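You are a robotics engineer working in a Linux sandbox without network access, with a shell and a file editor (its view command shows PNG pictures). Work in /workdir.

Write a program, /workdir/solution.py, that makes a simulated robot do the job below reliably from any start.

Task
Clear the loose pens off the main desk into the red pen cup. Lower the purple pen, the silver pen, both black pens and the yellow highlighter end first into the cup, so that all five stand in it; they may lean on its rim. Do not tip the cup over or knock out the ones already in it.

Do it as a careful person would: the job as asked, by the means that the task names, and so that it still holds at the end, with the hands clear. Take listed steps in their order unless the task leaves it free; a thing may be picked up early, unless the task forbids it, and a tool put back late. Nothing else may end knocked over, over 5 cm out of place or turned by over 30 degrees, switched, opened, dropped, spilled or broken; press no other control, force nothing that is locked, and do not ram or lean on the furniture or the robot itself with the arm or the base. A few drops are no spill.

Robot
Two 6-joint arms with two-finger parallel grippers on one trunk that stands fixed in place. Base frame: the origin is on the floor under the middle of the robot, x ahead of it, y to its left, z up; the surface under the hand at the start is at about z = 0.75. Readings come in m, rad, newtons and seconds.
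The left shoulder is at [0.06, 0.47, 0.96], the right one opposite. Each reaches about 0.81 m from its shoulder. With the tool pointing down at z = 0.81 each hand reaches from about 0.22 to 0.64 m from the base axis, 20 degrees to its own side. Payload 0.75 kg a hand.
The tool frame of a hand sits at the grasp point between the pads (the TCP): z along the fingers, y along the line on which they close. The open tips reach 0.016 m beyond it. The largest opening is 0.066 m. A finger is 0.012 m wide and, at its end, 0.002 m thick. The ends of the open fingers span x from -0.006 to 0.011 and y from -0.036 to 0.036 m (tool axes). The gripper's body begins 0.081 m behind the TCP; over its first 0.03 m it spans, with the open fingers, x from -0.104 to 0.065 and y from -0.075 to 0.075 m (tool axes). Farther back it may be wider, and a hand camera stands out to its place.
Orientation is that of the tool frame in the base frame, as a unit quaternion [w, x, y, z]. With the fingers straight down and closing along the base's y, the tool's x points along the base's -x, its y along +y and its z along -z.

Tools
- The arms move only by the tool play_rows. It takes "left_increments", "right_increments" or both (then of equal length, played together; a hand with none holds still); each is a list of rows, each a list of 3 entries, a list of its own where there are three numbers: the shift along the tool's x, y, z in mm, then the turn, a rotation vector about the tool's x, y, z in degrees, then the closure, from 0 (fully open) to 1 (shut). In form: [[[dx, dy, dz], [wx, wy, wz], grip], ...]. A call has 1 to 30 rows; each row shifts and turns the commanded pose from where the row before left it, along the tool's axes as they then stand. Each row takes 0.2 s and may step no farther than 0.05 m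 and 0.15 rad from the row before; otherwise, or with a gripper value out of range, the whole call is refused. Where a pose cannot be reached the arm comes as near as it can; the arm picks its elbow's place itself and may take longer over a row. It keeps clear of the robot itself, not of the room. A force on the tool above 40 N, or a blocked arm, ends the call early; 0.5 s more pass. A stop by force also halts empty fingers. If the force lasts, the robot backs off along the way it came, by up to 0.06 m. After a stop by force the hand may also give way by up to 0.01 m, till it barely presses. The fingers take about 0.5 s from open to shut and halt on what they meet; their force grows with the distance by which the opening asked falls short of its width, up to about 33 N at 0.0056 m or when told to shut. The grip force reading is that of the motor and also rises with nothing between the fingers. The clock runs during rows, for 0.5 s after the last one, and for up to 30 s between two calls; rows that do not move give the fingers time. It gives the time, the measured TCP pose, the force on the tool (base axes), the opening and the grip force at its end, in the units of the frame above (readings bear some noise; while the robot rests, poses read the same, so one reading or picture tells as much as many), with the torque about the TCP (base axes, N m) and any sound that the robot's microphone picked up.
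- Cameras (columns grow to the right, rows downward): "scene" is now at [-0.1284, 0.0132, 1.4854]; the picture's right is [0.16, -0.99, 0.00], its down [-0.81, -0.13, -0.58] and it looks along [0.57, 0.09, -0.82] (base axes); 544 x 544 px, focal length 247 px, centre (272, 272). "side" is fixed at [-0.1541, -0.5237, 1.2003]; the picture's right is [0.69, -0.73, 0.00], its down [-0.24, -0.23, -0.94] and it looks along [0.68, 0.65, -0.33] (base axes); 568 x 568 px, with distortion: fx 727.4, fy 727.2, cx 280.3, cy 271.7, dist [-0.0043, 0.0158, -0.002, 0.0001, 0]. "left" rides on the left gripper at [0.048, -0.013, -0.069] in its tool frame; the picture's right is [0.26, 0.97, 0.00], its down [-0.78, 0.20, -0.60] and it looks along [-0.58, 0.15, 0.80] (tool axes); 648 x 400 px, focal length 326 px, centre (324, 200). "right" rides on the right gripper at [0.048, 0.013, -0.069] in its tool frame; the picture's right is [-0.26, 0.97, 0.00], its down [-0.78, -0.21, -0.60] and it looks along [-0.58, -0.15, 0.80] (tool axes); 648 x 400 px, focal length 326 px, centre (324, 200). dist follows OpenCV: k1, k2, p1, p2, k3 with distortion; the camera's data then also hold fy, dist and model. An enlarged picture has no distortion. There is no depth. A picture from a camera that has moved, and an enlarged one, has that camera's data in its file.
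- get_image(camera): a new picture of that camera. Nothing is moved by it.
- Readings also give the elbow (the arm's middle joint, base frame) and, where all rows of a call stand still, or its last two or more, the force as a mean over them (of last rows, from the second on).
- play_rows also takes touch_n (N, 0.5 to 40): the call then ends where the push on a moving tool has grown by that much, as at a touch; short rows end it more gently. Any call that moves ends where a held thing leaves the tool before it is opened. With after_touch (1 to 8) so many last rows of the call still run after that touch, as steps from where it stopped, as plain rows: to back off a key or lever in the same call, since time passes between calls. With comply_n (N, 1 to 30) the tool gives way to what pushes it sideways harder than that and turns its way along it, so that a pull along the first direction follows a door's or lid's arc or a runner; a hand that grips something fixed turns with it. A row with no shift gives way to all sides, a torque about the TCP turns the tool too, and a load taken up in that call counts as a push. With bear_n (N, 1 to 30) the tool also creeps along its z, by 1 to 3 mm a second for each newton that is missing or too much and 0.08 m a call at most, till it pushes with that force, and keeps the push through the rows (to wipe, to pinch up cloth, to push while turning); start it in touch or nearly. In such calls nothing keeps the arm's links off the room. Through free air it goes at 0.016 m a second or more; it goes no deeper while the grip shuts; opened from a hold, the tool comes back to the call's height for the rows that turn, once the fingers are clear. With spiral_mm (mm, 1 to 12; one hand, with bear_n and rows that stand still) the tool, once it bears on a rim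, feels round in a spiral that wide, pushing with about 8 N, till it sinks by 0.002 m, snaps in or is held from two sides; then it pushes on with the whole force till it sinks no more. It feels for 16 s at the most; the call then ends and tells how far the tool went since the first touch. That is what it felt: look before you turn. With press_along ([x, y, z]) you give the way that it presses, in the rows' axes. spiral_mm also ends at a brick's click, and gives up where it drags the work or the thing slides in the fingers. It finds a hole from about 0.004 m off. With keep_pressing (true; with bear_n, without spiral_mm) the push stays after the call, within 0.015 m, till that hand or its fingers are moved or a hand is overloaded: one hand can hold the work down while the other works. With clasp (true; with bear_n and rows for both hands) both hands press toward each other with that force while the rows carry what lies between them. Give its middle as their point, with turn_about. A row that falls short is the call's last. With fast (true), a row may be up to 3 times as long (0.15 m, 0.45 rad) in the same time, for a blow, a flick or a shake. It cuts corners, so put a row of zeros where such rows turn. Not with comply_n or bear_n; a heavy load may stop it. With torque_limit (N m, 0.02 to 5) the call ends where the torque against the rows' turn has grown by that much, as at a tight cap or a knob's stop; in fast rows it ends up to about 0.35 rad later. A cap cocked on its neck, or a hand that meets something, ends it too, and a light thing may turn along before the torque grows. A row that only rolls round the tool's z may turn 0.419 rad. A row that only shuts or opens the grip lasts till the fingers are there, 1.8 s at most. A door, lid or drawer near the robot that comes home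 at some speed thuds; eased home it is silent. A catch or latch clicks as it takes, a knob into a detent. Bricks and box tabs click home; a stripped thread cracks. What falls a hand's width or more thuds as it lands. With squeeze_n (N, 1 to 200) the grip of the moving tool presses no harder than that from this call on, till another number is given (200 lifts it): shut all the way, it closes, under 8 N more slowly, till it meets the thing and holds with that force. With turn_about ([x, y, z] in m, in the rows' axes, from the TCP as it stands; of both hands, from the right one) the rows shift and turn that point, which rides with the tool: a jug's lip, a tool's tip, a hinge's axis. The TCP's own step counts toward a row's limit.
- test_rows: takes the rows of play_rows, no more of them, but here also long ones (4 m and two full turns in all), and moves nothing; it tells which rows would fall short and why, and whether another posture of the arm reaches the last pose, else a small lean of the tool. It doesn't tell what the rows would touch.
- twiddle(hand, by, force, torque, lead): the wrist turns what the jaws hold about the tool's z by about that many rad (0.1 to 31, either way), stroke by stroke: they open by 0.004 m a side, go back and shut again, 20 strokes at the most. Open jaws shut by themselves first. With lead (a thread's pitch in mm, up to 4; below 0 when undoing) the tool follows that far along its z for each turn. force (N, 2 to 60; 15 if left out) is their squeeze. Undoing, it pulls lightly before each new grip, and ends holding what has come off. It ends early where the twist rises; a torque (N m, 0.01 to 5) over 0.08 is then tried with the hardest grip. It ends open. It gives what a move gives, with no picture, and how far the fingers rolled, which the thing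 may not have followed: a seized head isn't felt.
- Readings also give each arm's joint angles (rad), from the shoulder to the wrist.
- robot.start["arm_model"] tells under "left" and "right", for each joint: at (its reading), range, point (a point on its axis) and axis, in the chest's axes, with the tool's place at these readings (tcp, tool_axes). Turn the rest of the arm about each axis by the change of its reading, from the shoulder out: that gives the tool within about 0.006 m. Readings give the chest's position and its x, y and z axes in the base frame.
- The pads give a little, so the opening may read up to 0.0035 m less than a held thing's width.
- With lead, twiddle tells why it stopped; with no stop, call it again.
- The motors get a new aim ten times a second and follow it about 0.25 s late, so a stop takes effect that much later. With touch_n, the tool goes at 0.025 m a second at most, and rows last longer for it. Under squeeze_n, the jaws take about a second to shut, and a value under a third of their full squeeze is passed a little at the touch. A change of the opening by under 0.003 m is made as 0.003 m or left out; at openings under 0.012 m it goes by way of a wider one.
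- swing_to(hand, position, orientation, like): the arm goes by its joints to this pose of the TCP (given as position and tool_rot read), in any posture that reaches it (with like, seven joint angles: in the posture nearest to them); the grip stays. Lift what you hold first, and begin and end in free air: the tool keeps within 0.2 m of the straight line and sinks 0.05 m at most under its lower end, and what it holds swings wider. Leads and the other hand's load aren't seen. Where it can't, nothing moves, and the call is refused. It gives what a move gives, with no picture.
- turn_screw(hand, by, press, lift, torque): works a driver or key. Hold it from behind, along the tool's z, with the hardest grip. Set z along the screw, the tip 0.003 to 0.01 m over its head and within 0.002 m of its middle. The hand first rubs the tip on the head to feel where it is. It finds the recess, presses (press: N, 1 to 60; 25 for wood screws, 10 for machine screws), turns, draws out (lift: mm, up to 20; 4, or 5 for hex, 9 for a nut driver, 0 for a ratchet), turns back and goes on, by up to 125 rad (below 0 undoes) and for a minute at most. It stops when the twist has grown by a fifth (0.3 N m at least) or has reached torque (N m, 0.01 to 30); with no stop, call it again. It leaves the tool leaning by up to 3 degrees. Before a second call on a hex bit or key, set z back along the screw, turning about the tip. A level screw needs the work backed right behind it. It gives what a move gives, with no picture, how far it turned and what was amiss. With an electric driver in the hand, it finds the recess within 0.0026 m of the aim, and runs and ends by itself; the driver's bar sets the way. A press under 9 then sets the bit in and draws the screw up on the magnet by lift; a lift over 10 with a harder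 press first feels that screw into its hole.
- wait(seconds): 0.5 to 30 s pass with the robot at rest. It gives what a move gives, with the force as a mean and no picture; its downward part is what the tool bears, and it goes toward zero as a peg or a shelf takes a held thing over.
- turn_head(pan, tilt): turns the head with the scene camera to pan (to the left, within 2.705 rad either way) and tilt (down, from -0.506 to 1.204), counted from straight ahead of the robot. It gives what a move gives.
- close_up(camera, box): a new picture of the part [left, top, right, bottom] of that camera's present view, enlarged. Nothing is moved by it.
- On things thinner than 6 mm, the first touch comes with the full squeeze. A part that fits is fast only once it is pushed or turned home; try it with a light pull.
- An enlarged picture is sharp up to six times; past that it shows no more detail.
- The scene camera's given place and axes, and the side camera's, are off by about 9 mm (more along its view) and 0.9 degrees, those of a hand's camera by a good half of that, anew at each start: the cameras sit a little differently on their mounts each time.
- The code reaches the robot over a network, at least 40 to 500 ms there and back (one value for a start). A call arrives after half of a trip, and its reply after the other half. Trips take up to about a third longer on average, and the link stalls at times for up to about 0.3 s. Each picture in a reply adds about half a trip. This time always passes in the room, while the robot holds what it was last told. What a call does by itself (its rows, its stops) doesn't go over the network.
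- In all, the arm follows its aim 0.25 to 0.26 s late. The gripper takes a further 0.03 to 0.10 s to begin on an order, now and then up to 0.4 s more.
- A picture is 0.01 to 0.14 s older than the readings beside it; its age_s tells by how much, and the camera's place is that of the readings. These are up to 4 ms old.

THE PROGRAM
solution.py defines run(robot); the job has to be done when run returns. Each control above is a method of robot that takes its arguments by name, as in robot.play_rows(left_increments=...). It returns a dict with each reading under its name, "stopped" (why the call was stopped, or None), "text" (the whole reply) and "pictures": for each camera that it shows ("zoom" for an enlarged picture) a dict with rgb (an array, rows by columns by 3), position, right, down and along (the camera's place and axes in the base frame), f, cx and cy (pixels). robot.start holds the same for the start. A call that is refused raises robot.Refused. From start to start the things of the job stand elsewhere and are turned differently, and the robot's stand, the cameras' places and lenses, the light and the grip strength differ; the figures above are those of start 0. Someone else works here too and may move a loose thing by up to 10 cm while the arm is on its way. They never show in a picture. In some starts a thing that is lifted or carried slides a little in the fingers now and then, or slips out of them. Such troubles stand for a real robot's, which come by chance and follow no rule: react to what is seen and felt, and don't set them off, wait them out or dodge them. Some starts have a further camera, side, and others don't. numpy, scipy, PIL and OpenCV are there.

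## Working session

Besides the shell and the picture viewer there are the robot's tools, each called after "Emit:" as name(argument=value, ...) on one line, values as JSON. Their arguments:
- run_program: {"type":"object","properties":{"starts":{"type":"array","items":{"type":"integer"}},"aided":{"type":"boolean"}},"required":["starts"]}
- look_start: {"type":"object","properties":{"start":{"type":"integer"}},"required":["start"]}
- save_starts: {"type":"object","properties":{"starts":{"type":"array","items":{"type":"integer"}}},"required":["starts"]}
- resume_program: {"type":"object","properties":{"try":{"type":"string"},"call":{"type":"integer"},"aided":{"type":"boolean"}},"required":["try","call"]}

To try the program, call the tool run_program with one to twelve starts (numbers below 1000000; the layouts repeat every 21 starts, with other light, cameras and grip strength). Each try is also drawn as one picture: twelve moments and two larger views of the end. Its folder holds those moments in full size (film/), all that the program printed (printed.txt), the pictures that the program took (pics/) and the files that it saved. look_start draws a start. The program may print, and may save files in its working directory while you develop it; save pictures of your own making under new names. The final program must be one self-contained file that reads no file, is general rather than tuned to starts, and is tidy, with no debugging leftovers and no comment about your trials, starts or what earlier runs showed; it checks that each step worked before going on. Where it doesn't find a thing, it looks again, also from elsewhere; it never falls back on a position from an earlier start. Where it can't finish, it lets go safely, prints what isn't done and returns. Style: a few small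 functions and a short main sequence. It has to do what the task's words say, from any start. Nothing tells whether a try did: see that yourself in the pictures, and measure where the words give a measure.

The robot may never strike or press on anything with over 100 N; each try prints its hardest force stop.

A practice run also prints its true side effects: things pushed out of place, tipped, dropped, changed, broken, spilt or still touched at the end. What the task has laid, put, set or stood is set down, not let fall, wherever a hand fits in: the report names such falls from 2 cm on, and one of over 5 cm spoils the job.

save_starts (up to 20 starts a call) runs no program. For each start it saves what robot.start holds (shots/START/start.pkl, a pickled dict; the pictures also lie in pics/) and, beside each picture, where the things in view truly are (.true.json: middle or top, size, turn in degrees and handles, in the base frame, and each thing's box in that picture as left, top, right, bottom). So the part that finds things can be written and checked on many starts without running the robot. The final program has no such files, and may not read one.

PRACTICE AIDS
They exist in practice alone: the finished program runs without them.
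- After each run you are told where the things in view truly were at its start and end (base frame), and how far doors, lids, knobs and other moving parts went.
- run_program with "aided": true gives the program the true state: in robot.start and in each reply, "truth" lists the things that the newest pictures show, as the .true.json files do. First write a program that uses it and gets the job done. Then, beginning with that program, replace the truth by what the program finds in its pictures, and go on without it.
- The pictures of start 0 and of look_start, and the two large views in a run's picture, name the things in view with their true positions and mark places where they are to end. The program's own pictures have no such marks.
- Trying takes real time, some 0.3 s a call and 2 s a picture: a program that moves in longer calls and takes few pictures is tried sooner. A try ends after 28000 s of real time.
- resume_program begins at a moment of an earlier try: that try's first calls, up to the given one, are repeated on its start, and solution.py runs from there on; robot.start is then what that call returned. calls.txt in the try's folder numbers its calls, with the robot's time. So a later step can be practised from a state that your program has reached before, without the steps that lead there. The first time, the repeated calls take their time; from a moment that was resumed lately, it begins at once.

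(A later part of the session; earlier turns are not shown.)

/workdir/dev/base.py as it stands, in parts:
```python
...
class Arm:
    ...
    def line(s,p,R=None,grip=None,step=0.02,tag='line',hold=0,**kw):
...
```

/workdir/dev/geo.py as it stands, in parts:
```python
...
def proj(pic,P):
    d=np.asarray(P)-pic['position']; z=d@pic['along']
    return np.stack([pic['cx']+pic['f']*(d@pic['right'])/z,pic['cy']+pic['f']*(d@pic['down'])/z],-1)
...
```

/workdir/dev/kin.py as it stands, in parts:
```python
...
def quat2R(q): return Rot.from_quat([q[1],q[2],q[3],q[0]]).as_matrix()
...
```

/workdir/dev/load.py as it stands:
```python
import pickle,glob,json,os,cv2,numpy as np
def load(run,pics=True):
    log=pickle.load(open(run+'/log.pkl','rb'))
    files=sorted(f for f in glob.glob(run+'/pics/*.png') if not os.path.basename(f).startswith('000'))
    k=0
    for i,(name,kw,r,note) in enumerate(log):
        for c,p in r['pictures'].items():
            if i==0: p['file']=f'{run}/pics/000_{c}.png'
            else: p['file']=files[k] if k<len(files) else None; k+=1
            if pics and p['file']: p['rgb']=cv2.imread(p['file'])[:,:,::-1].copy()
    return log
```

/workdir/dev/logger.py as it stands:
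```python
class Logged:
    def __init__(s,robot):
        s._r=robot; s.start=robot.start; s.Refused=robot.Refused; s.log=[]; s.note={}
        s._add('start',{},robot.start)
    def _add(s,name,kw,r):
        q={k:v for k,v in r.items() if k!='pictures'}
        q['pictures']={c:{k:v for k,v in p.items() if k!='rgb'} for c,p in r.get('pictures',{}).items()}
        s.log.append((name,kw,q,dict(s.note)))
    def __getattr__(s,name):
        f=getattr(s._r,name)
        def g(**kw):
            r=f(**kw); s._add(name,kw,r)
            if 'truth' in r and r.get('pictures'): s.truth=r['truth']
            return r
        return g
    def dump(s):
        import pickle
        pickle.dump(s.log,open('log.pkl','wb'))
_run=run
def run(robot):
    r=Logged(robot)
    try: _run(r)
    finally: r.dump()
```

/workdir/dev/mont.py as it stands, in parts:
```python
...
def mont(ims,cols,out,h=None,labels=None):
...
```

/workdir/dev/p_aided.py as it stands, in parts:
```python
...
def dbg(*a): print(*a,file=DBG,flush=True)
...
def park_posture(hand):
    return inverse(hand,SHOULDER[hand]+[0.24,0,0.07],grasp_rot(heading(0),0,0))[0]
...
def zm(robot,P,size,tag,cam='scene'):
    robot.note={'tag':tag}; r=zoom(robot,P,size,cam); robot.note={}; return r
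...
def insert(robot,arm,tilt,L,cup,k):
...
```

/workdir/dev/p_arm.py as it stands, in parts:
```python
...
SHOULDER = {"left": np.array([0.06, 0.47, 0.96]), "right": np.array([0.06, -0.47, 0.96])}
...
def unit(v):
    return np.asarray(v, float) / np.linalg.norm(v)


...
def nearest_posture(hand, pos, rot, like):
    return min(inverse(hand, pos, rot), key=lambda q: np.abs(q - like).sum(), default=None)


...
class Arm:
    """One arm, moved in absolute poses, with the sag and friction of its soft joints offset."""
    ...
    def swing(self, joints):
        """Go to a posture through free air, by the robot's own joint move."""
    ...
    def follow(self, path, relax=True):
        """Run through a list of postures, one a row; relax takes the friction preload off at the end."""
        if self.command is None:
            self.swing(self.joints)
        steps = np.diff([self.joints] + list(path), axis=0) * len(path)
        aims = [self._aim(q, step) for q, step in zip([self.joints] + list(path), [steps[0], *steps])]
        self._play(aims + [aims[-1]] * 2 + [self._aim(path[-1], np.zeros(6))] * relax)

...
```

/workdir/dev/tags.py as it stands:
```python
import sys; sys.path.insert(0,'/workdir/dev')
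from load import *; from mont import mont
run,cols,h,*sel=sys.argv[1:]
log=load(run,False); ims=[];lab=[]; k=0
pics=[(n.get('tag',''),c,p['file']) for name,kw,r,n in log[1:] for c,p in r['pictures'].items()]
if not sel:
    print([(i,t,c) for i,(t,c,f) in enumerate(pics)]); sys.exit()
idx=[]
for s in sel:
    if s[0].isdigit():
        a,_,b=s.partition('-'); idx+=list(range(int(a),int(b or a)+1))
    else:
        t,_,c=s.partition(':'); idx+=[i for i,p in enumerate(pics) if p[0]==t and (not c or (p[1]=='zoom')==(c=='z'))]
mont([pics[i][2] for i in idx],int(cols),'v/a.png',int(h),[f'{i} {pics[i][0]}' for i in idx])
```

View /workdir/v/a.png

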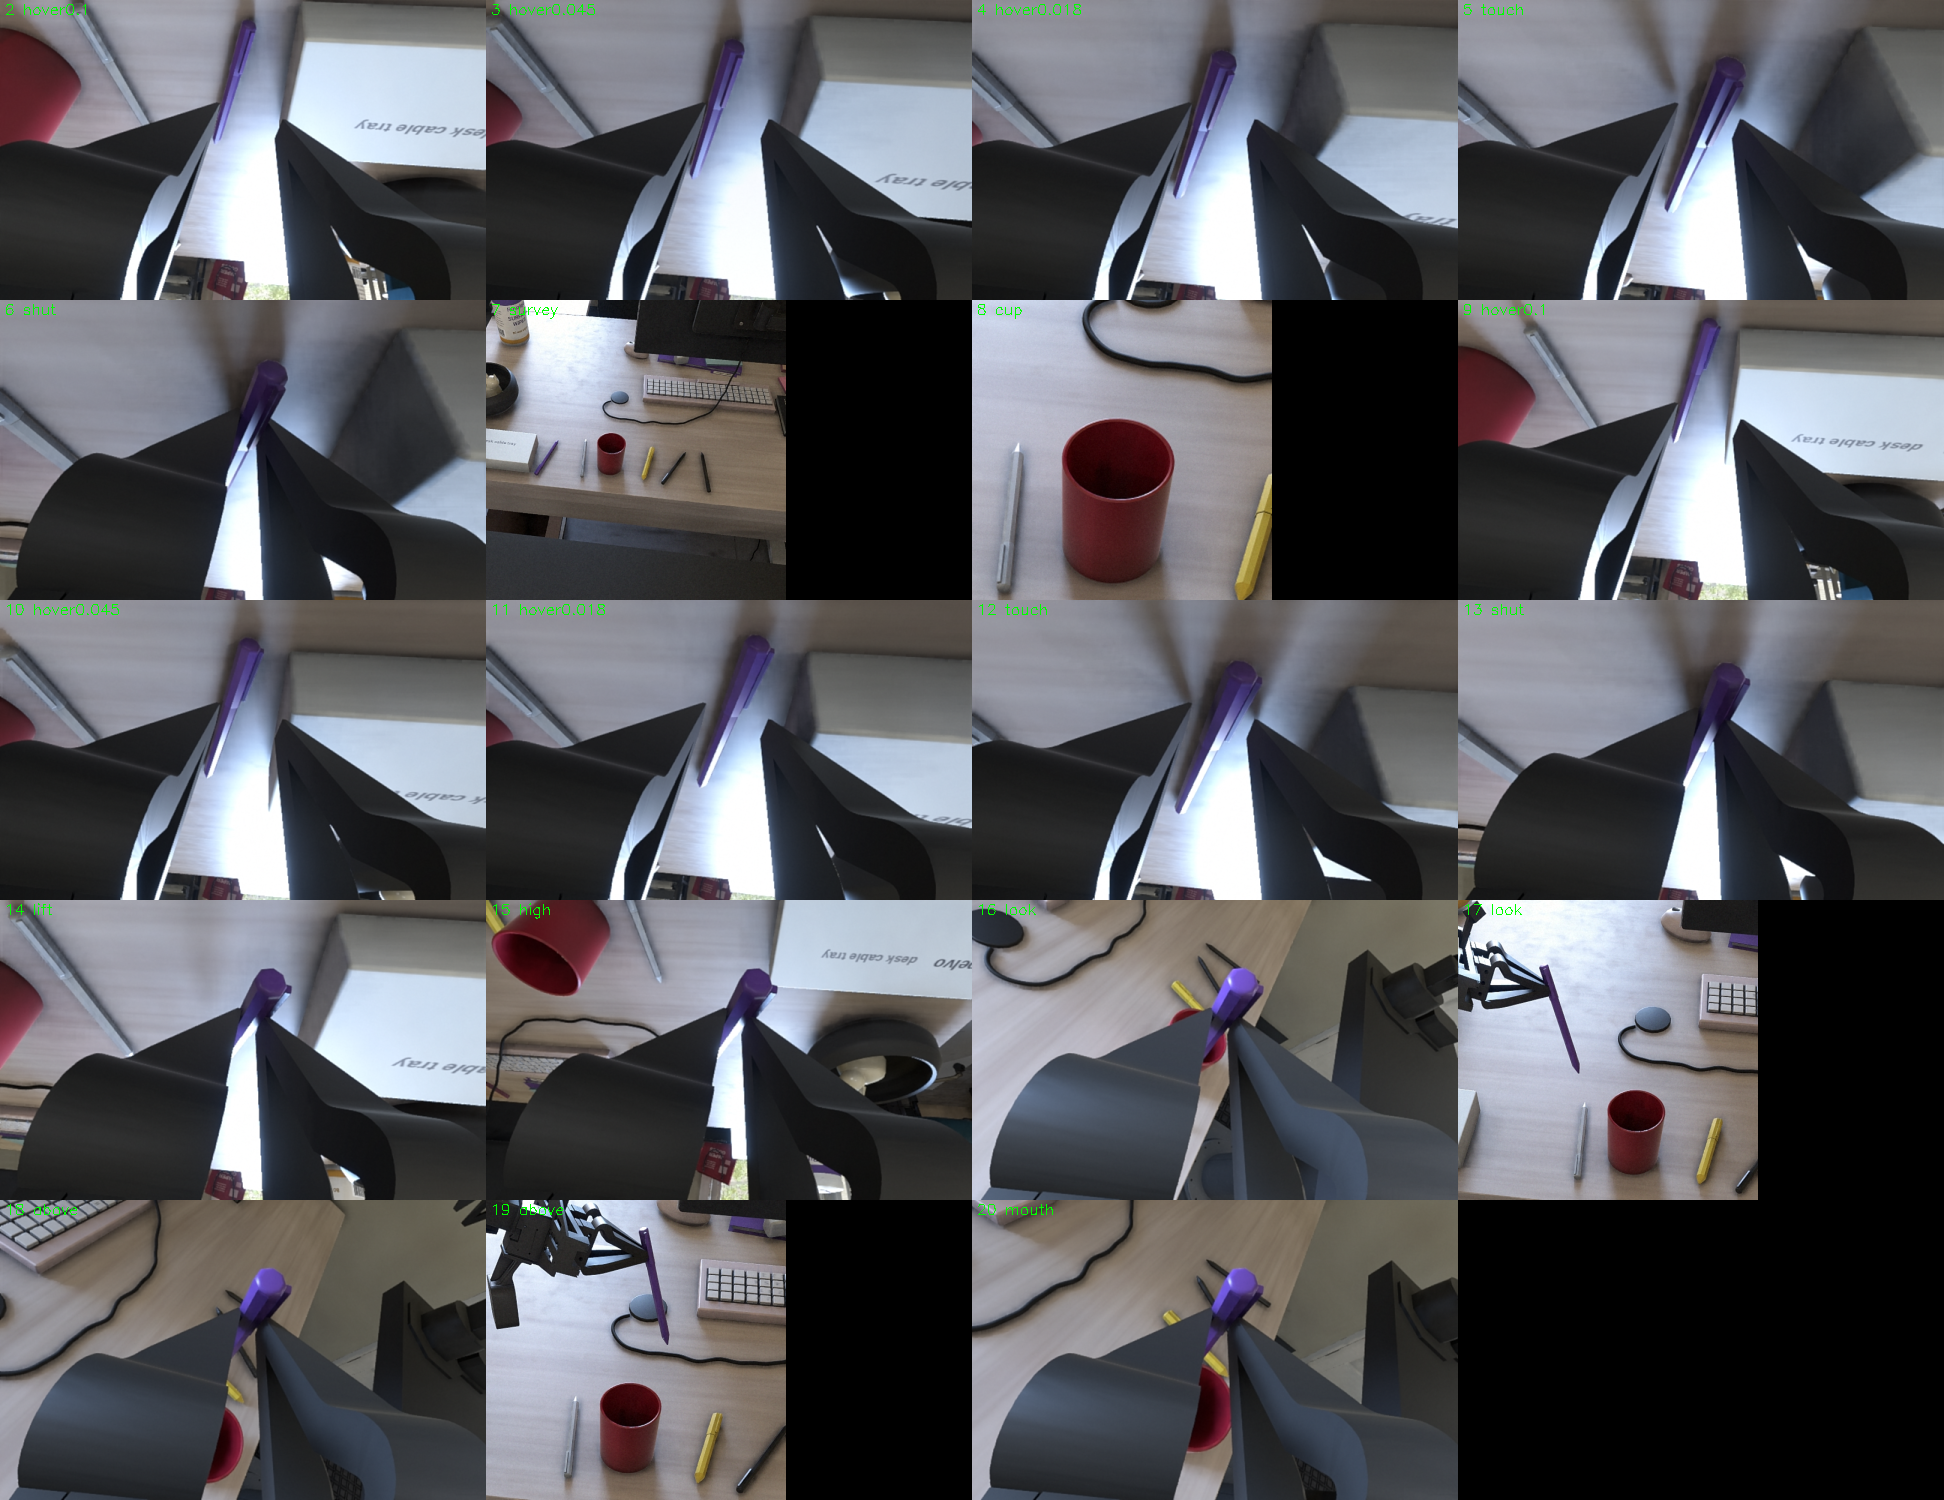

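```bash
cd /workdir; cat > dev/moves.py <<'E'
import sys; sys.path.insert(0,'/workdir/dev')
from load import *
log=load(sys.argv[1],False); last={}; k=-1
for i,(name,kw,r,n) in enumerate(log):
    if r['pictures'] and i: k+=1
    if r.get('stopped'): print(i,name,'STOP',r['stopped'][:90],r.get('t'))
    if r['pictures']:
        for t in r.get('truth',[]):
            if 'centre' in t and t['name'] not in('pen','monitor lead'):
                c=np.array(t['centre'])
                if t['name'] in last and np.linalg.norm(c-last[t['name']])>0.0025 and c[2]<0.8: print(i,'pic',k,n.get('tag'),t['name'],last[t['name']],'->',c,t.get('yaw'))
                last[t['name']]=c
E
python3 dev/moves.py runs/007_start3; grep -n -e TROUBLE -e plan runs/007_start3/dbg.txt | cut -c1-150; sed -n 1,12p runs/007_start3/dbg.txt | cut -c1-150;  grep -e truth -e down runs/007_start3/dbg.txt | cut -c1-200 | awk 'NR%5==1||NR%5==4||NR%5==0'; python3 dev/tags.py runs/007_start3 5 380 down:z cup
```

```text
13 pic 5 touch cable tray box [0.465 0.398 0.771] -> [0.466 0.401 0.771] -91.0
16 play_rows STOP stopped in row 9 (left hand): the held thing left the tool; the commanded pose is now the  20.5
30 pic 12 touch cable tray box [0.466 0.401 0.771] -> [0.469 0.417 0.771] -92.0
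141 play_rows STOP stopped in row 6 (right hand): the force on the tool passed its limit at 40 N (the reading 180.1
159 play_rows STOP stopped in row 1 (right hand): the force on the tool passed its limit at 60 N (the reading 204.0
195 pic 93 touch highlighter [ 0.48  -0.071  0.757] -> [ 0.486 -0.064  0.757] -11.0
200 pic 94 survey highlighter [ 0.486 -0.064  0.757] -> [ 0.486 -0.067  0.757] -11.0
213 play_rows STOP stopped in row 6 (right hand): the held thing left the tool; the commanded pose is now the 273.4
217 pic 101 survey highlighter [ 0.487 -0.069  0.757] -> [ 0.481 -0.068  0.757] -7.0
227 pic 106 touch highlighter [ 0.481 -0.068  0.757] -> [ 0.489 -0.06   0.757] -7.0
1:plan left [0.4197 0.2213 0.755 ] [0.5543 0.1827 0.755 ] 20 0 0.074
8:TROUBLE stopped in row 9 (left hand): the held thing left the tool; the commanded pose is now the measured one
9:plan left [0.4027 0.2353 0.755 ] [0.5373 0.1967 0.755 ] 20 0 0.093
30:plan left [0.4111 0.1083 0.755 ] [0.5509 0.1157 0.755 ] 35 -24 0.022
52:plan right [ 0.4168 -0.1131  0.755 ] [ 0.5392 -0.1809  0.755 ] 20 0 0.034
75:plan right [ 0.4053 -0.2391  0.755 ] [ 0.5447 -0.2269  0.755 ] 20 0 0.153
81:TROUBLE stopped in row 6 (right hand): the force on the tool passed its limit at 40 N (the readings are from after the stop); the commanded pose is
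85:plan right [ 0.4064 -0.2423  0.755 ] [ 0.5456 -0.2277  0.755 ] 20 0 0.156
110:plan right [ 0.4211 -0.0596  0.757 ] [ 0.5389 -0.0824  0.757 ] 20 24 0.029
116:TROUBLE moved
121:plan right [ 0.4271 -0.0556  0.757 ] [ 0.5449 -0.0784  0.757 ] 20 24 0.023
128:TROUBLE stopped in row 6 (right hand): the held thing left the tool; the commanded pose is now the measured one
133:plan right [ 0.4214 -0.0607  0.757 ] [ 0.5406 -0.0753  0.757 ] 25 24 0.03
139:TROUBLE moved
plan left [0.4197 0.2213 0.755 ] [0.5543 0.1827 0.755 ] 20 0 0.074
  high     p=[0.4077 0.2279 0.9835] [-2.7  3.9  3.5] q=[ 0.67  0.04  1.82 -0.16  0.96  0.46] gap=0.066 f=[-9.7  8.3 -3.1]
  hover    p=[0.4096 0.2236 0.8631] [-0.8 -0.4  1. ] q=[ 0.68  0.24  2.   -0.24  0.58  0.58] gap=0.0258 f=[ 2.9 -4.1  1. ]
  hover    p=[0.4273 0.22   0.8102] [-1.2  1.2 -0.2] q=[ 0.65  0.4   1.97 -0.29  0.47  0.62] gap=0.0258 f=[-7.9  5.9 -2. ]
  hover    p=[0.4369 0.2167 0.7861] [-0.4  0.5  1.1] q=[ 0.65  0.48  1.94 -0.31  0.41  0.64] gap=0.0258 f=[-0.4 -0.2 -1.3]
  touch    p=[0.4447 0.2097 0.7705] [ 1.5 -4.8  6.4] q=[ 0.65  0.54  1.91 -0.33  0.38  0.65] gap=0.0255 f=[-10.4   2.5   9.2]
  shut     p=[0.4453 0.2111 0.7691]  q=[ 0.64  0.54  1.91 -0.33  0.38  0.65] gap=0.0092 f=[-10.6   5.3   9.4]
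TROUBLE stopped in row 9 (left hand): the held thing left the tool; the commanded pose is now the measured one
plan left [0.4027 0.2353 0.755 ] [0.5373 0.1967 0.755 ] 20 0 0.093
  high     p=[0.391  0.2417 0.9836] [-2.4  3.7  3.6] q=[ 0.67 -0.03  1.9  -0.16  0.95  0.46] gap=0.0 f=[-10.    8.3  -2.7]
  hover    p=[0.3934 0.2364 0.8633] [ 0.  -1.6  1.2] q=[ 0.68  0.18  2.09 -0.25  0.56  0.59] gap=0.0258 f=[ 2.4 -2.4  0. ]
  hover    p=[0.4104 0.2343 0.811 ] [-1.1  1.5  0.6] q=[ 0.65  0.35  2.06 -0.31  0.42  0.64] gap=0.0258 f=[-7.7  6.4  0.1]
    truth {'centre': [0.518, 0.02, 0.97], 'yaw': 62.0, 'tilt': 84, 'foot_top_z': [0.902, 1.039], 'size': [0.14, 0.011, 0.009]} exp [0.5104 0.0363 0.966 ] [-0.2574  0.0048 -0.9663]
  down     p=[0.4722 0.0641 0.8625] [ 1.2 -0.6  4.6] q=[0.56 0.65 1.74 1.87 0.74 1.06] gap=0.0088 f=[ 3.  -1.4  7.3]
    truth {'centre': [0.474, 0.038, 0.822], 'yaw': 55.0, 'tilt': 82, 'foot_top_z': [0.753, 0.891], 'size': [0.14, 0.011, 0.009]} exp [0.4647 0.0515 0.8175] [-0.2572 -0.0058 -0.9663]
    truth {'centre': [0.518, 0.031, 0.971], 'yaw': 19.0, 'tilt': 94, 'foot_top_z': [0.902, 1.041], 'size': [0.14, 0.011, 0.009]} exp [0.5112 0.0368 0.9659] [-0.2572  0.0072 -0.9663]
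  down     p=[0.4762 0.0516 0.8737] [ 5.1 -1.2 13.2] q=[0.64 0.58 1.62 1.26 0.46 1.79] gap=0.0078 f=[ 4.6 -1.2 12.1]
    truth {'centre': [0.478, 0.034, 0.832], 'yaw': 28.0, 'tilt': 96, 'foot_top_z': [0.762, 0.902], 'size': [0.14, 0.011, 0.009]} exp [0.4708 0.0397 0.8249] [-0.2338 -0.0192 -0.9721]
    truth {'centre': [0.52, 0.029, 0.973], 'yaw': 2.0, 'tilt': 87, 'foot_top_z': [0.903, 1.042], 'size': [0.14, 0.011, 0.009]} exp [0.5102 0.0353 0.9638] [-0.2597 -0.0085 -0.9657]
  down     p=[0.4734 0.03   0.8593] [2.5 0.6 7.2] q=[0.67 0.86 1.34 1.69 0.76 1.31] gap=0.0092 f=[4.1 3.8 8.2]
    truth {'centre': [0.474, 0.06, 0.823], 'yaw': 66.0, 'tilt': 105, 'foot_top_z': [0.754, 0.892], 'size': [0.14, 0.011, 0.009]} exp [0.4639 0.0432 0.8148] [-0.2556  0.006  -0.9668]
    truth {'centre': [0.52, 0.032, 0.974], 'yaw': -6.0, 'tilt': 91, 'foot_top_z': [0.905, 1.043], 'size': [0.14, 0.011, 0.009]} exp [0.51   0.0367 0.9639] [-0.2592 -0.0063 -0.9658]
  down     p=[0.4736 0.0282 0.8586] [ 2.9 -0.6  7.4] q=[0.66 0.86 1.35 1.7  0.76 1.3 ] gap=0.0082 f=[5.8 3.1 9. ]
    truth {'centre': [0.474, 0.061, 0.823], 'yaw': 73.0, 'tilt': 105, 'foot_top_z': [0.754, 0.892], 'size': [0.14, 0.011, 0.009]} exp [0.4642 0.0416 0.8141] [-0.2554  0.0097 -0.9668]
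```

View /workdir/v/a.png

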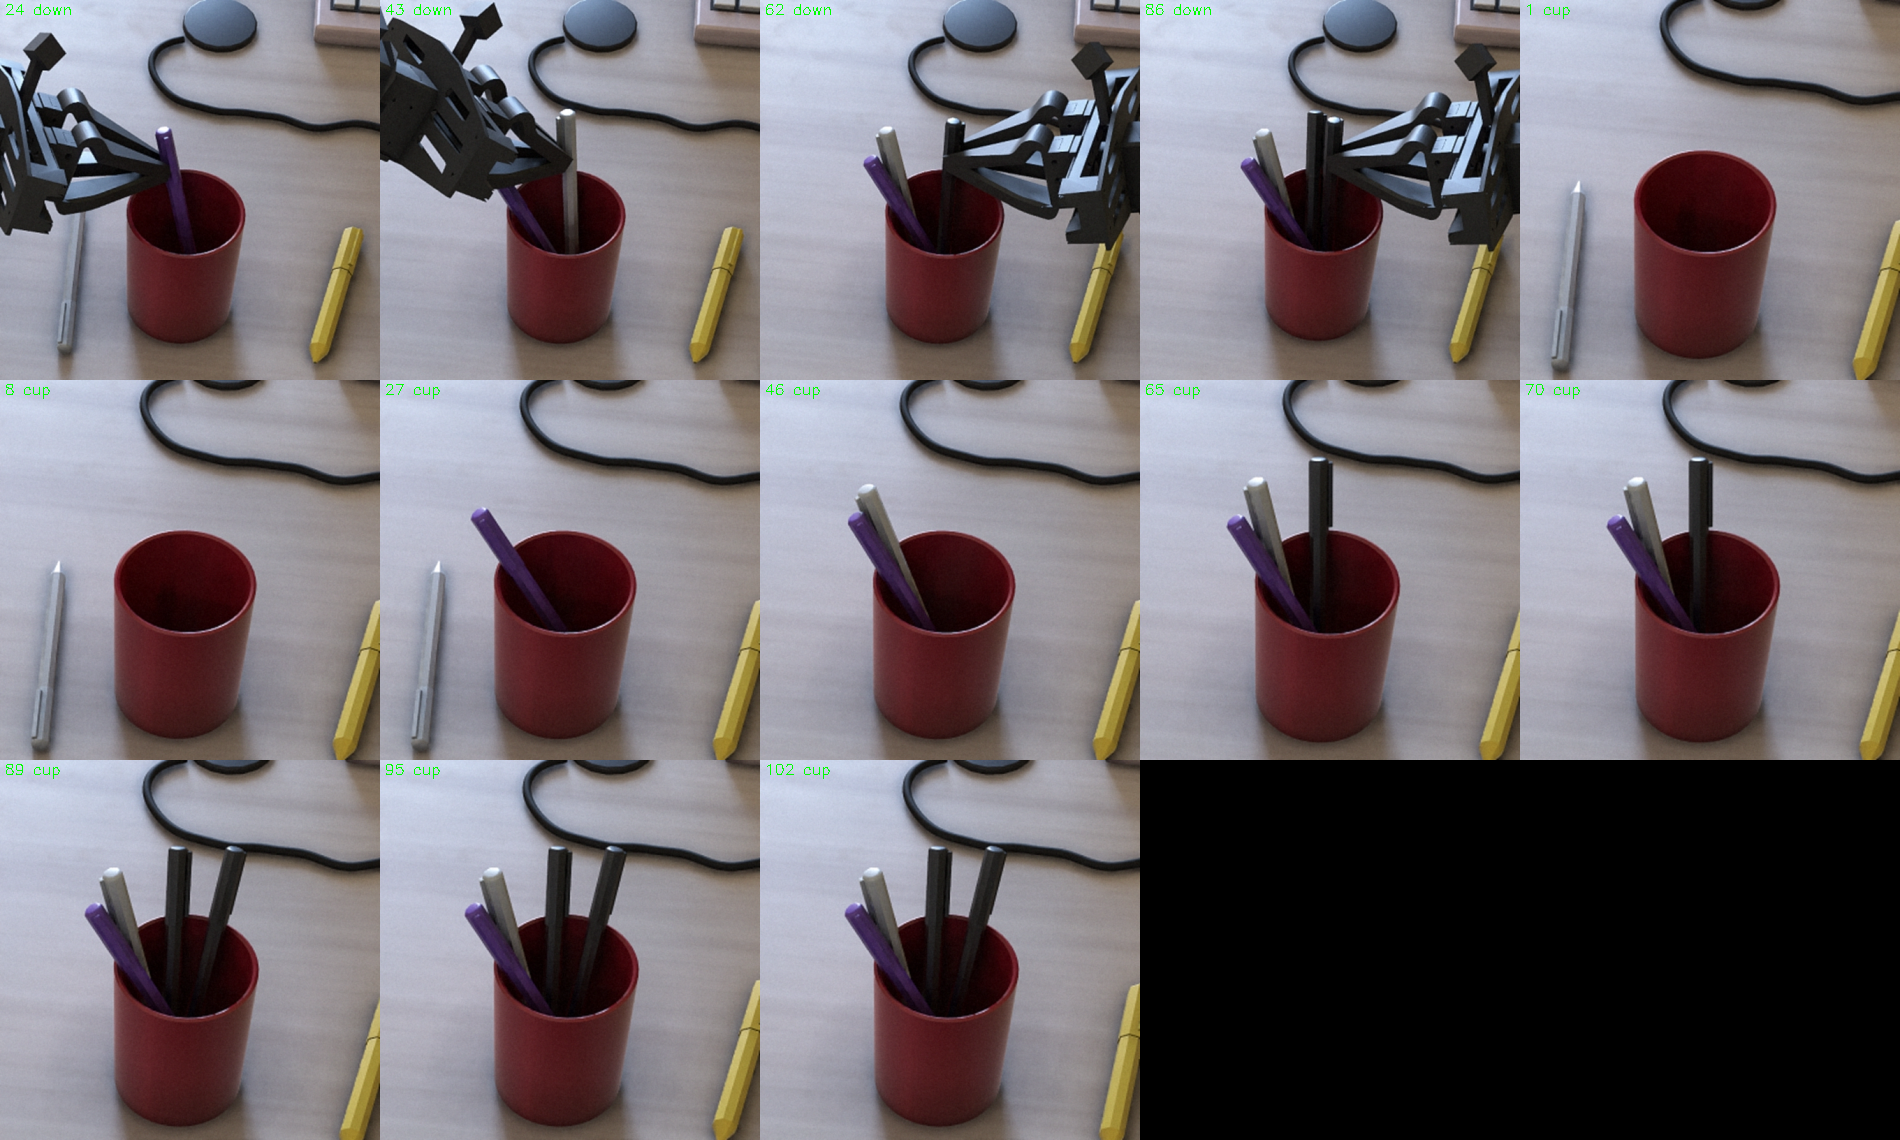

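```bash
cd /workdir; cat dev/p_arm.py dev/p_aided.py > solution.py; cat >> solution.py <<'E'
def run(robot):
    arms={h:Arm(robot,h) for h in SHOULDER}
    for h in arms: arms[h].swing(park_posture(h))
    robot.turn_head(pan=0,tilt=0.85); r=robot.get_image(camera='scene'); robot.start['pictures']['scene']=r['pictures']['scene']
    cam=r['pictures']['scene']['position']
    zm(robot,np.array([0.52,0.17,0.755]),0.55,'survey');zm(robot,np.array([0.52,-0.2,0.755]),0.55,'survey')
    a=arms['left']; p=np.array([0.45,0.05,0.95]); z=unit([0.1,-1,0]); v=unit(p-z*0.06-cam); v=unit(v-z*(v@z))
    a.closure=1-0.026/0.066
    for R in (np.column_stack([v,np.cross(z,v),z]),np.column_stack([np.cross(v,z),v,z]),np.column_stack([-v,np.cross(z,-v),z])):
        q=nearest_posture('left',p,R,a.joints)
        if q is None: dbg('no'); continue
        a.swing(q); a.follow([q]); zm(robot,p-z*0.07,0.26,'shape')
    a.swing(park_posture('left'))
E
cat dev/logger.py >> solution.py
```

```text
(no output)
```

Emit:
run_program(starts=[19], aided=true)

```text
start 19: the program ran to its end; ended at 22 s after 16 calls; force stops 0; side effects: none; picture: runs/008_start19/film.png
truly, at the start (base frame, m): pen middle [0.562, 0.242, 0.755], turned 91.0 degrees; red pen cup top [0.568, 0.041, 0.753], turned -165.0 degrees; pen middle [0.427, 0.105, 0.755], turned -132.0 degrees; pen middle [0.441, -0.159, 0.755], turned 147.0 degrees; pen cup middle [0.568, 0.041, 0.795], turned -165.0 degrees; pen middle [0.445, -0.225, 0.755], turned 2.0 degrees; highlighter middle [0.496, -0.072, 0.757], turned 169.0 degrees; cable tray box middle [0.465, 0.398, 0.771], turned -91.0 degrees
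truly, at the end (base frame, m): pen middle [0.562, 0.242, 0.755], turned 91.0 degrees; red pen cup top [0.568, 0.041, 0.753], turned -165.0 degrees; pen middle [0.427, 0.105, 0.755], turned -132.0 degrees; pen middle [0.441, -0.159, 0.755], turned 147.0 degrees; pen cup middle [0.568, 0.041, 0.795], turned -165.0 degrees; pen middle [0.445, -0.225, 0.755], turned 2.0 degrees; highlighter middle [0.496, -0.072, 0.757], turned 169.0 degrees; cable tray box middle [0.465, 0.398, 0.771], turned -91.0 degrees
```

```bash
cd /workdir; cat > /tmp/t.py <<'E'
import sys; sys.path.insert(0,'dev')
from load import *; from geo import *; from kin import quat2R; from mont import mont
log=load(sorted(glob.glob('runs/*_start19'))[-1]); ims=[]
for name,kw,r,n in log:
    if 'left_position' in r: p=np.array(r['left_position']); R=quat2R(r['left_tool_rot'])
    if n.get('tag')=='shape':
        pic=r['pictures']['zoom']; v=R.T@(p-pic['position']); ax=1 if abs(v[0])>abs(v[1]) else 0
        zz,ww=np.meshgrid(np.arange(0.04,-0.18,-1/3000),np.arange(-0.13,0.11,1/3000))
        P=p+zz[...,None]*R[:,2]+ww[...,None]*R[:,ax]; uv=proj(pic,P).astype(np.float32)
        im=cv2.remap((255*(pic['rgb'][:,:,::-1]/255)**0.6).astype(np.uint8),uv[...,0],uv[...,1],cv2.INTER_LINEAR)
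        for z in range(40,-180,-20): cv2.line(im,((40-z)*3,0),((40-z)*3,720),(0,160,0),1); cv2.putText(im,str(z),((40-z)*3,30),0,0.4,(0,0,255))
        for w in range(-120,110,20): cv2.line(im,(0,(w+130)*3),(660,(w+130)*3),(0,160,0),1); cv2.putText(im,'xy'[ax]+str(w),(0,(w+130)*3),0,0.4,(0,0,255))
        ims.append(im)
mont(ims,3,'v/a.png')
E
python3 /tmp/t.py
```

```text
(no output)
```

View /workdir/v/a.png

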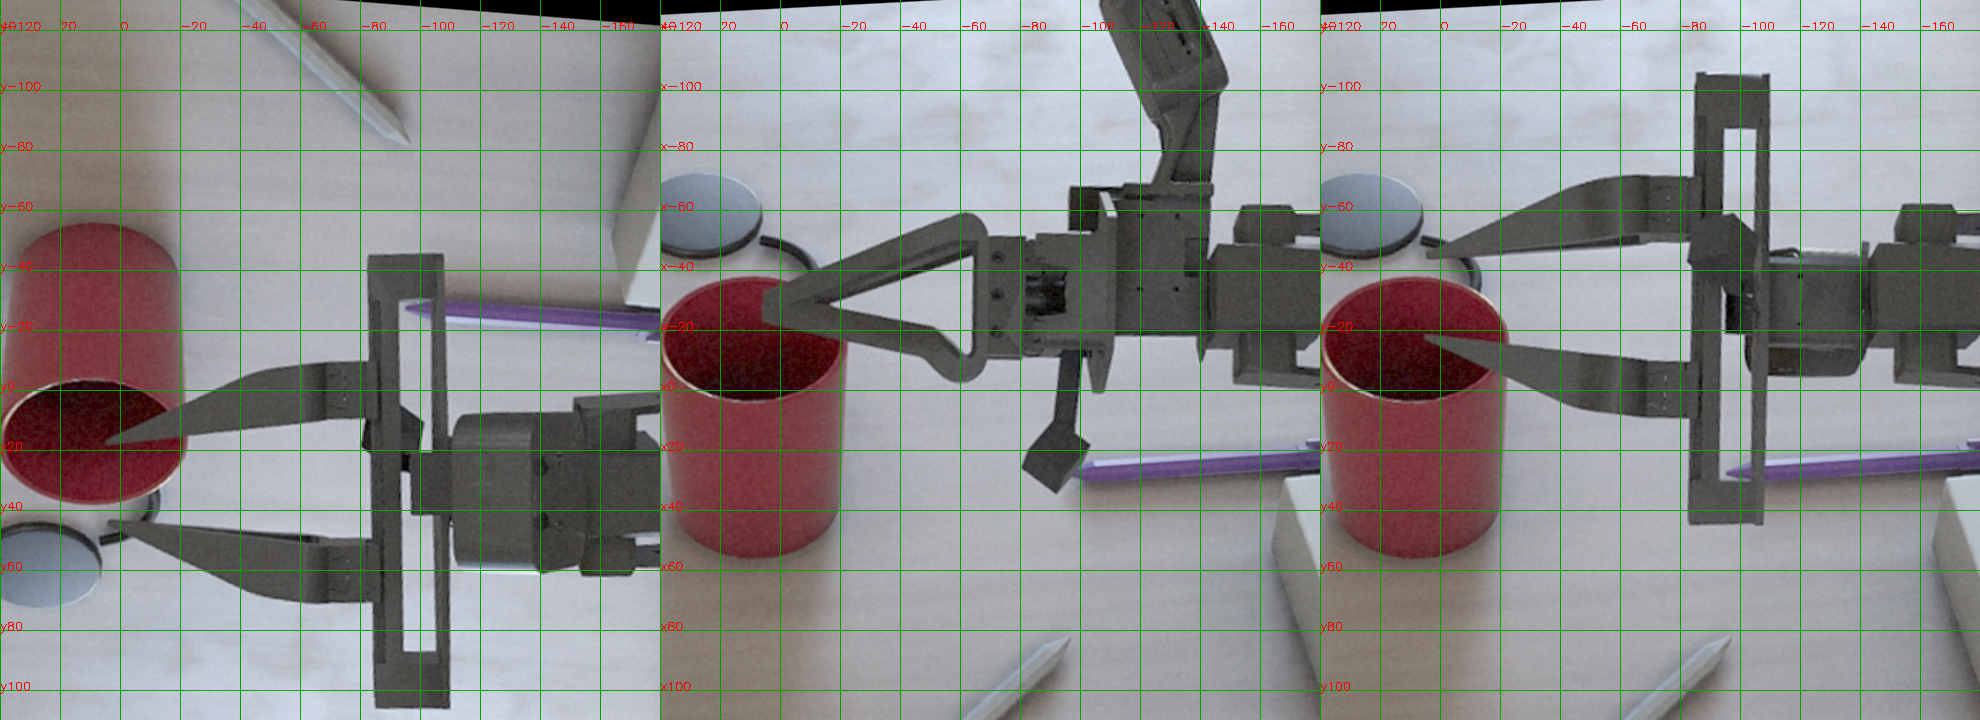

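```bash
cd /workdir; ls -la . dev runs; cat dev/p_arm.py
```

```text
.:
total 52
drwxr-xr-x  8 agent agent  4096 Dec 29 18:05 .
drwxr-xr-x 22 root  root   4096 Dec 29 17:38 ..
drwxr-xr-x  2 agent agent  4096 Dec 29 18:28 dev
drwxr-xr-x  2 agent agent  4096 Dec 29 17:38 pics
drwxr-xr-x 12 agent agent  4096 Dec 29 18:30 runs
drwxr-xr-x 42 agent agent  4096 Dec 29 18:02 shots
-rw-r--r--  1 agent agent 16863 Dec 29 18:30 solution.py
drwxr-xr-x  3 agent agent  4096 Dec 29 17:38 start0
drwxr-xr-x  2 agent agent  4096 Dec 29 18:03 v

dev:
total 60
drwxr-xr-x 2 agent agent 4096 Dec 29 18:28 .
drwxr-xr-x 8 agent agent 4096 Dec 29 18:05 ..
-rw-r--r-- 1 agent agent 2500 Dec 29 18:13 base.py
-rw-r--r-- 1 agent agent  360 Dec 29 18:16 geo.py
-rw-r--r-- 1 agent agent 1586 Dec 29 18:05 kin.py
-rw-r--r-- 1 agent agent  538 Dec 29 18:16 load.py
-rw-r--r-- 1 agent agent  798 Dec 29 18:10 logger.py
-rw-r--r-- 1 agent agent  717 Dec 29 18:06 mont.py
-rw-r--r-- 1 agent agent  632 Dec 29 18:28 moves.py
-rw-r--r-- 1 agent agent 8384 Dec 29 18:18 p_aided.py
-rw-r--r-- 1 agent agent 6834 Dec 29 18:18 p_arm.py
-rw-r--r-- 1 agent agent  670 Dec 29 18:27 tags.py

runs:
total 48
drwxr-xr-x 12 agent agent 4096 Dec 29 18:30 .
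drwxr-xr-x  8 agent agent 4096 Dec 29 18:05 ..
drwxr-xr-x  4 agent agent 4096 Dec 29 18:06 003_start0
drwxr-xr-x  4 agent agent 4096 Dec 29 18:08 004_start0
drwxr-xr-x  4 agent agent 4096 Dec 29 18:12 005_start0
drwxr-xr-x  4 agent agent 4096 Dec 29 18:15 006_start0
drwxr-xr-x  4 agent agent 4096 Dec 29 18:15 006_start1
drwxr-xr-x  4 agent agent 4096 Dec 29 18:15 006_start3
drwxr-xr-x  4 agent agent 4096 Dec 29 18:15 006_start5
drwxr-xr-x  4 agent agent 4096 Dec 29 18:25 007_start0
drwxr-xr-x  4 agent agent 4096 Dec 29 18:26 007_start3
drwxr-xr-x  4 agent agent 4096 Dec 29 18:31 008_start19
import cv2
import numpy as np
from scipy import ndimage, optimize
from scipy.spatial.transform import Rotation

UP = np.array([0.0, 0.0, 1.0])
DESK = 0.75
CUP_RADIUS, CUP_INNER, CUP_HEIGHT, CUP_FLOOR = 0.0375, 0.034, 0.09, 0.003
PEN_SIZE = {"purple": (0.14, 0.009), "silver": (0.14, 0.009),
            "black": (0.14, 0.009), "yellow": (0.12, 0.013)}
ORDER = ["purple", "silver", "black", "black", "yellow"]

UPPER_ARM, FOREARM, HAND, CRANK = 0.3059, 0.3, 0.1997, 0.1974
SHOULDER = {"left": np.array([0.06, 0.47, 0.96]), "right": np.array([0.06, -0.47, 0.96])}
MIRROR = {"left": np.array([-1.0, 1, 1, -1, 1, -1]), "right": np.ones(6)}
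JOINT_MIN = np.array([-3.0, -1.75, 0.40, -3.0, -1.78, -3.0])
JOINT_MAX = np.array([3.0, 1.19, 3.05, 3.0, 2.14, 3.0])
MAX_OPENING = 0.066


def unit(v):
    return np.asarray(v, float) / np.linalg.norm(v)


def heading(angle):
    return np.array([np.cos(angle), np.sin(angle), 0.0])


def turn(rotvec):
    return Rotation.from_rotvec(rotvec).as_matrix()


def turn_y(a):
    return np.array([[np.cos(a), 0, np.sin(a)], [0, 1, 0], [-np.sin(a), 0, np.cos(a)]])


def turn_z(a):
    return np.array([[np.cos(a), -np.sin(a), 0], [np.sin(a), np.cos(a), 0], [0, 0, 1]])


def forward(hand, joints):
    """Tool position and rotation for six joint angles."""
    a = joints * MIRROR[hand]
    elbow = SHOULDER[hand] + (turn_z(a[0]) @ turn_y(a[1] + CRANK))[:, 2] * UPPER_ARM
    forearm = turn_z(a[0]) @ turn_y(a[1] + a[2])
    rot = forearm @ turn_z(a[3]) @ turn_y(a[4]) @ turn_z(a[5])
    return elbow + forearm[:, 2] * FOREARM + rot[:, 2] * HAND, rot


def inverse(hand, pos, rot):
    """All postures within the joint limits that reach a tool pose."""
    wrist = pos - rot[:, 2] * HAND - SHOULDER[hand]
    cos_bend = (wrist @ wrist - UPPER_ARM ** 2 - FOREARM ** 2) / (2 * UPPER_ARM * FOREARM)
    if abs(cos_bend) >= 1:
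        return []
    bend, swivel = np.arccos(cos_bend), np.arctan2(wrist[1], wrist[0])
    pitch = (np.arctan2(np.hypot(*wrist[:2]), wrist[2])
             - np.arctan2(FOREARM * np.sin(bend), UPPER_ARM + FOREARM * cos_bend))
    m = (turn_z(swivel) @ turn_y(pitch + bend)).T @ rot
    postures = [MIRROR[hand] * [swivel, pitch - CRANK, bend + CRANK, np.arctan2(s * m[1, 2], s * m[0, 2]),
                                s * np.arccos(np.clip(m[2, 2], -1, 1)), np.arctan2(s * m[2, 1], -s * m[2, 0])]
                for s in (1, -1)]
    return [q for q in postures if np.all(q > JOINT_MIN) and np.all(q < JOINT_MAX)]


def nearest_posture(hand, pos, rot, like):
    return min(inverse(hand, pos, rot), key=lambda q: np.abs(q - like).sum(), default=None)


class Trouble(Exception):
    """A step did not work out as planned."""


class Arm:
    """One arm, moved in absolute poses, with the sag and friction of its soft joints offset."""

    def __init__(self, robot, hand):
        self.robot, self.hand = robot, hand
        self.closure = 0.0
        self.command = None
        self._read(robot.start)

    def _read(self, reply):
        w, x, y, z = reply[self.hand + "_tool_rot"]
        self.pos = np.array(reply[self.hand + "_position"])
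        self.rot = Rotation.from_quat([x, y, z, w]).as_matrix()
        self.joints = np.delete(reply[self.hand + "_joint angles"], 2)
        self.gap = reply[self.hand + "_finger_gap"]
        self.force = np.array(reply[self.hand + "_ft_force"])

    def _aim(self, joints, step):
        """The command that brings the joints to these angles while they move by step."""
        outward = heading(joints[0] * MIRROR[self.hand][0])
        lever = FOREARM * np.sin(joints[1] + joints[2]) + 0.1 * forward(self.hand, joints)[1][:, 2] @ outward
        reach = lever + UPPER_ARM * np.sin(joints[1] + CRANK)
        sag = np.array([0, 0.05 * reach, 0.016 * lever, 0, 0, 0])
        friction = np.array([0.003, 0.038 * abs(reach), 0.025 * abs(lever), 0.003, 0.004, 0.004])
        return joints - sag + friction * np.clip(step / 0.002, -1, 1)

    def _play(self, aims):
        rows = []
        for aim in aims:
            pos, rot = forward(self.hand, aim)
            shift = self.command[1].T @ (pos - self.command[0])
            spin = Rotation.from_matrix(self.command[1].T @ rot).as_rotvec()
            parts = int(max(np.linalg.norm(shift) / 0.048, np.linalg.norm(spin) / 0.145)) + 1
            rows += [[(turn(-spin * k / parts) @ shift * 1000 / parts).tolist(),
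                      np.degrees(spin / parts).tolist(), self.closure] for k in range(parts)]
            self.command = pos, rot
        for first in range(0, len(rows), 30):
            reply = self.robot.play_rows(**{self.hand + "_increments": rows[first:first + 30]})
            self._read(reply)
            if reply["stopped"]:
                self.command = None
                raise Trouble(reply["stopped"])

    def swing(self, joints):
        """Go to a posture through free air, by the robot's own joint move."""
        aim = self._aim(joints, np.zeros(6))
        self.command = forward(self.hand, aim)
        x, y, z, w = Rotation.from_matrix(self.command[1]).as_quat().tolist()
        reply = self.robot.swing_to(hand=self.hand, position=self.command[0].tolist(), orientation=[w, x, y, z],
                                    like=np.insert(aim, 2, 0.0).tolist())
        self._read(reply)
        if reply["stopped"]:
            self.command = None
            raise Trouble(reply["stopped"])

    def follow(self, path, relax=True):
        """Run through a list of postures, one a row; relax takes the friction preload off at the end."""
        if self.command is None:
            self.swing(self.joints)
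        steps = np.diff([self.joints] + list(path), axis=0) * len(path)
        aims = [self._aim(q, step) for q, step in zip([self.joints] + list(path), [steps[0], *steps])]
        self._play(aims + [aims[-1]] * 2 + [self._aim(path[-1], np.zeros(6))] * relax)

    def move(self, pos, rot=None, step=0.025, relax=True):
        """Go to a pose along a straight line, by about step a row."""
        spin = np.zeros(3) if rot is None else Rotation.from_matrix(self.rot.T @ rot).as_rotvec()
        count = int(max(np.linalg.norm(pos - self.pos) / step, np.linalg.norm(spin) / 0.1)) + 1
        path = [self.joints]
        for s in np.arange(1, count + 1) / count:
            q = nearest_posture(self.hand, self.pos + (pos - self.pos) * s, self.rot @ turn(spin * s), path[-1])
            if q is None or np.abs(q - path[-1]).max() > 1.0:
                raise Trouble("out of reach")
            path.append(q)
        self.follow(path[1:], relax)

    def grip(self, opening):
        self.closure = float(1 - opening / MAX_OPENING)
        if self.command is None:
            self.swing(self.joints)
        self._read(self.robot.play_rows(**{self.hand + "_increments": [[[0, 0, 0], [0, 0, 0], self.closure]] * 3}))
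```

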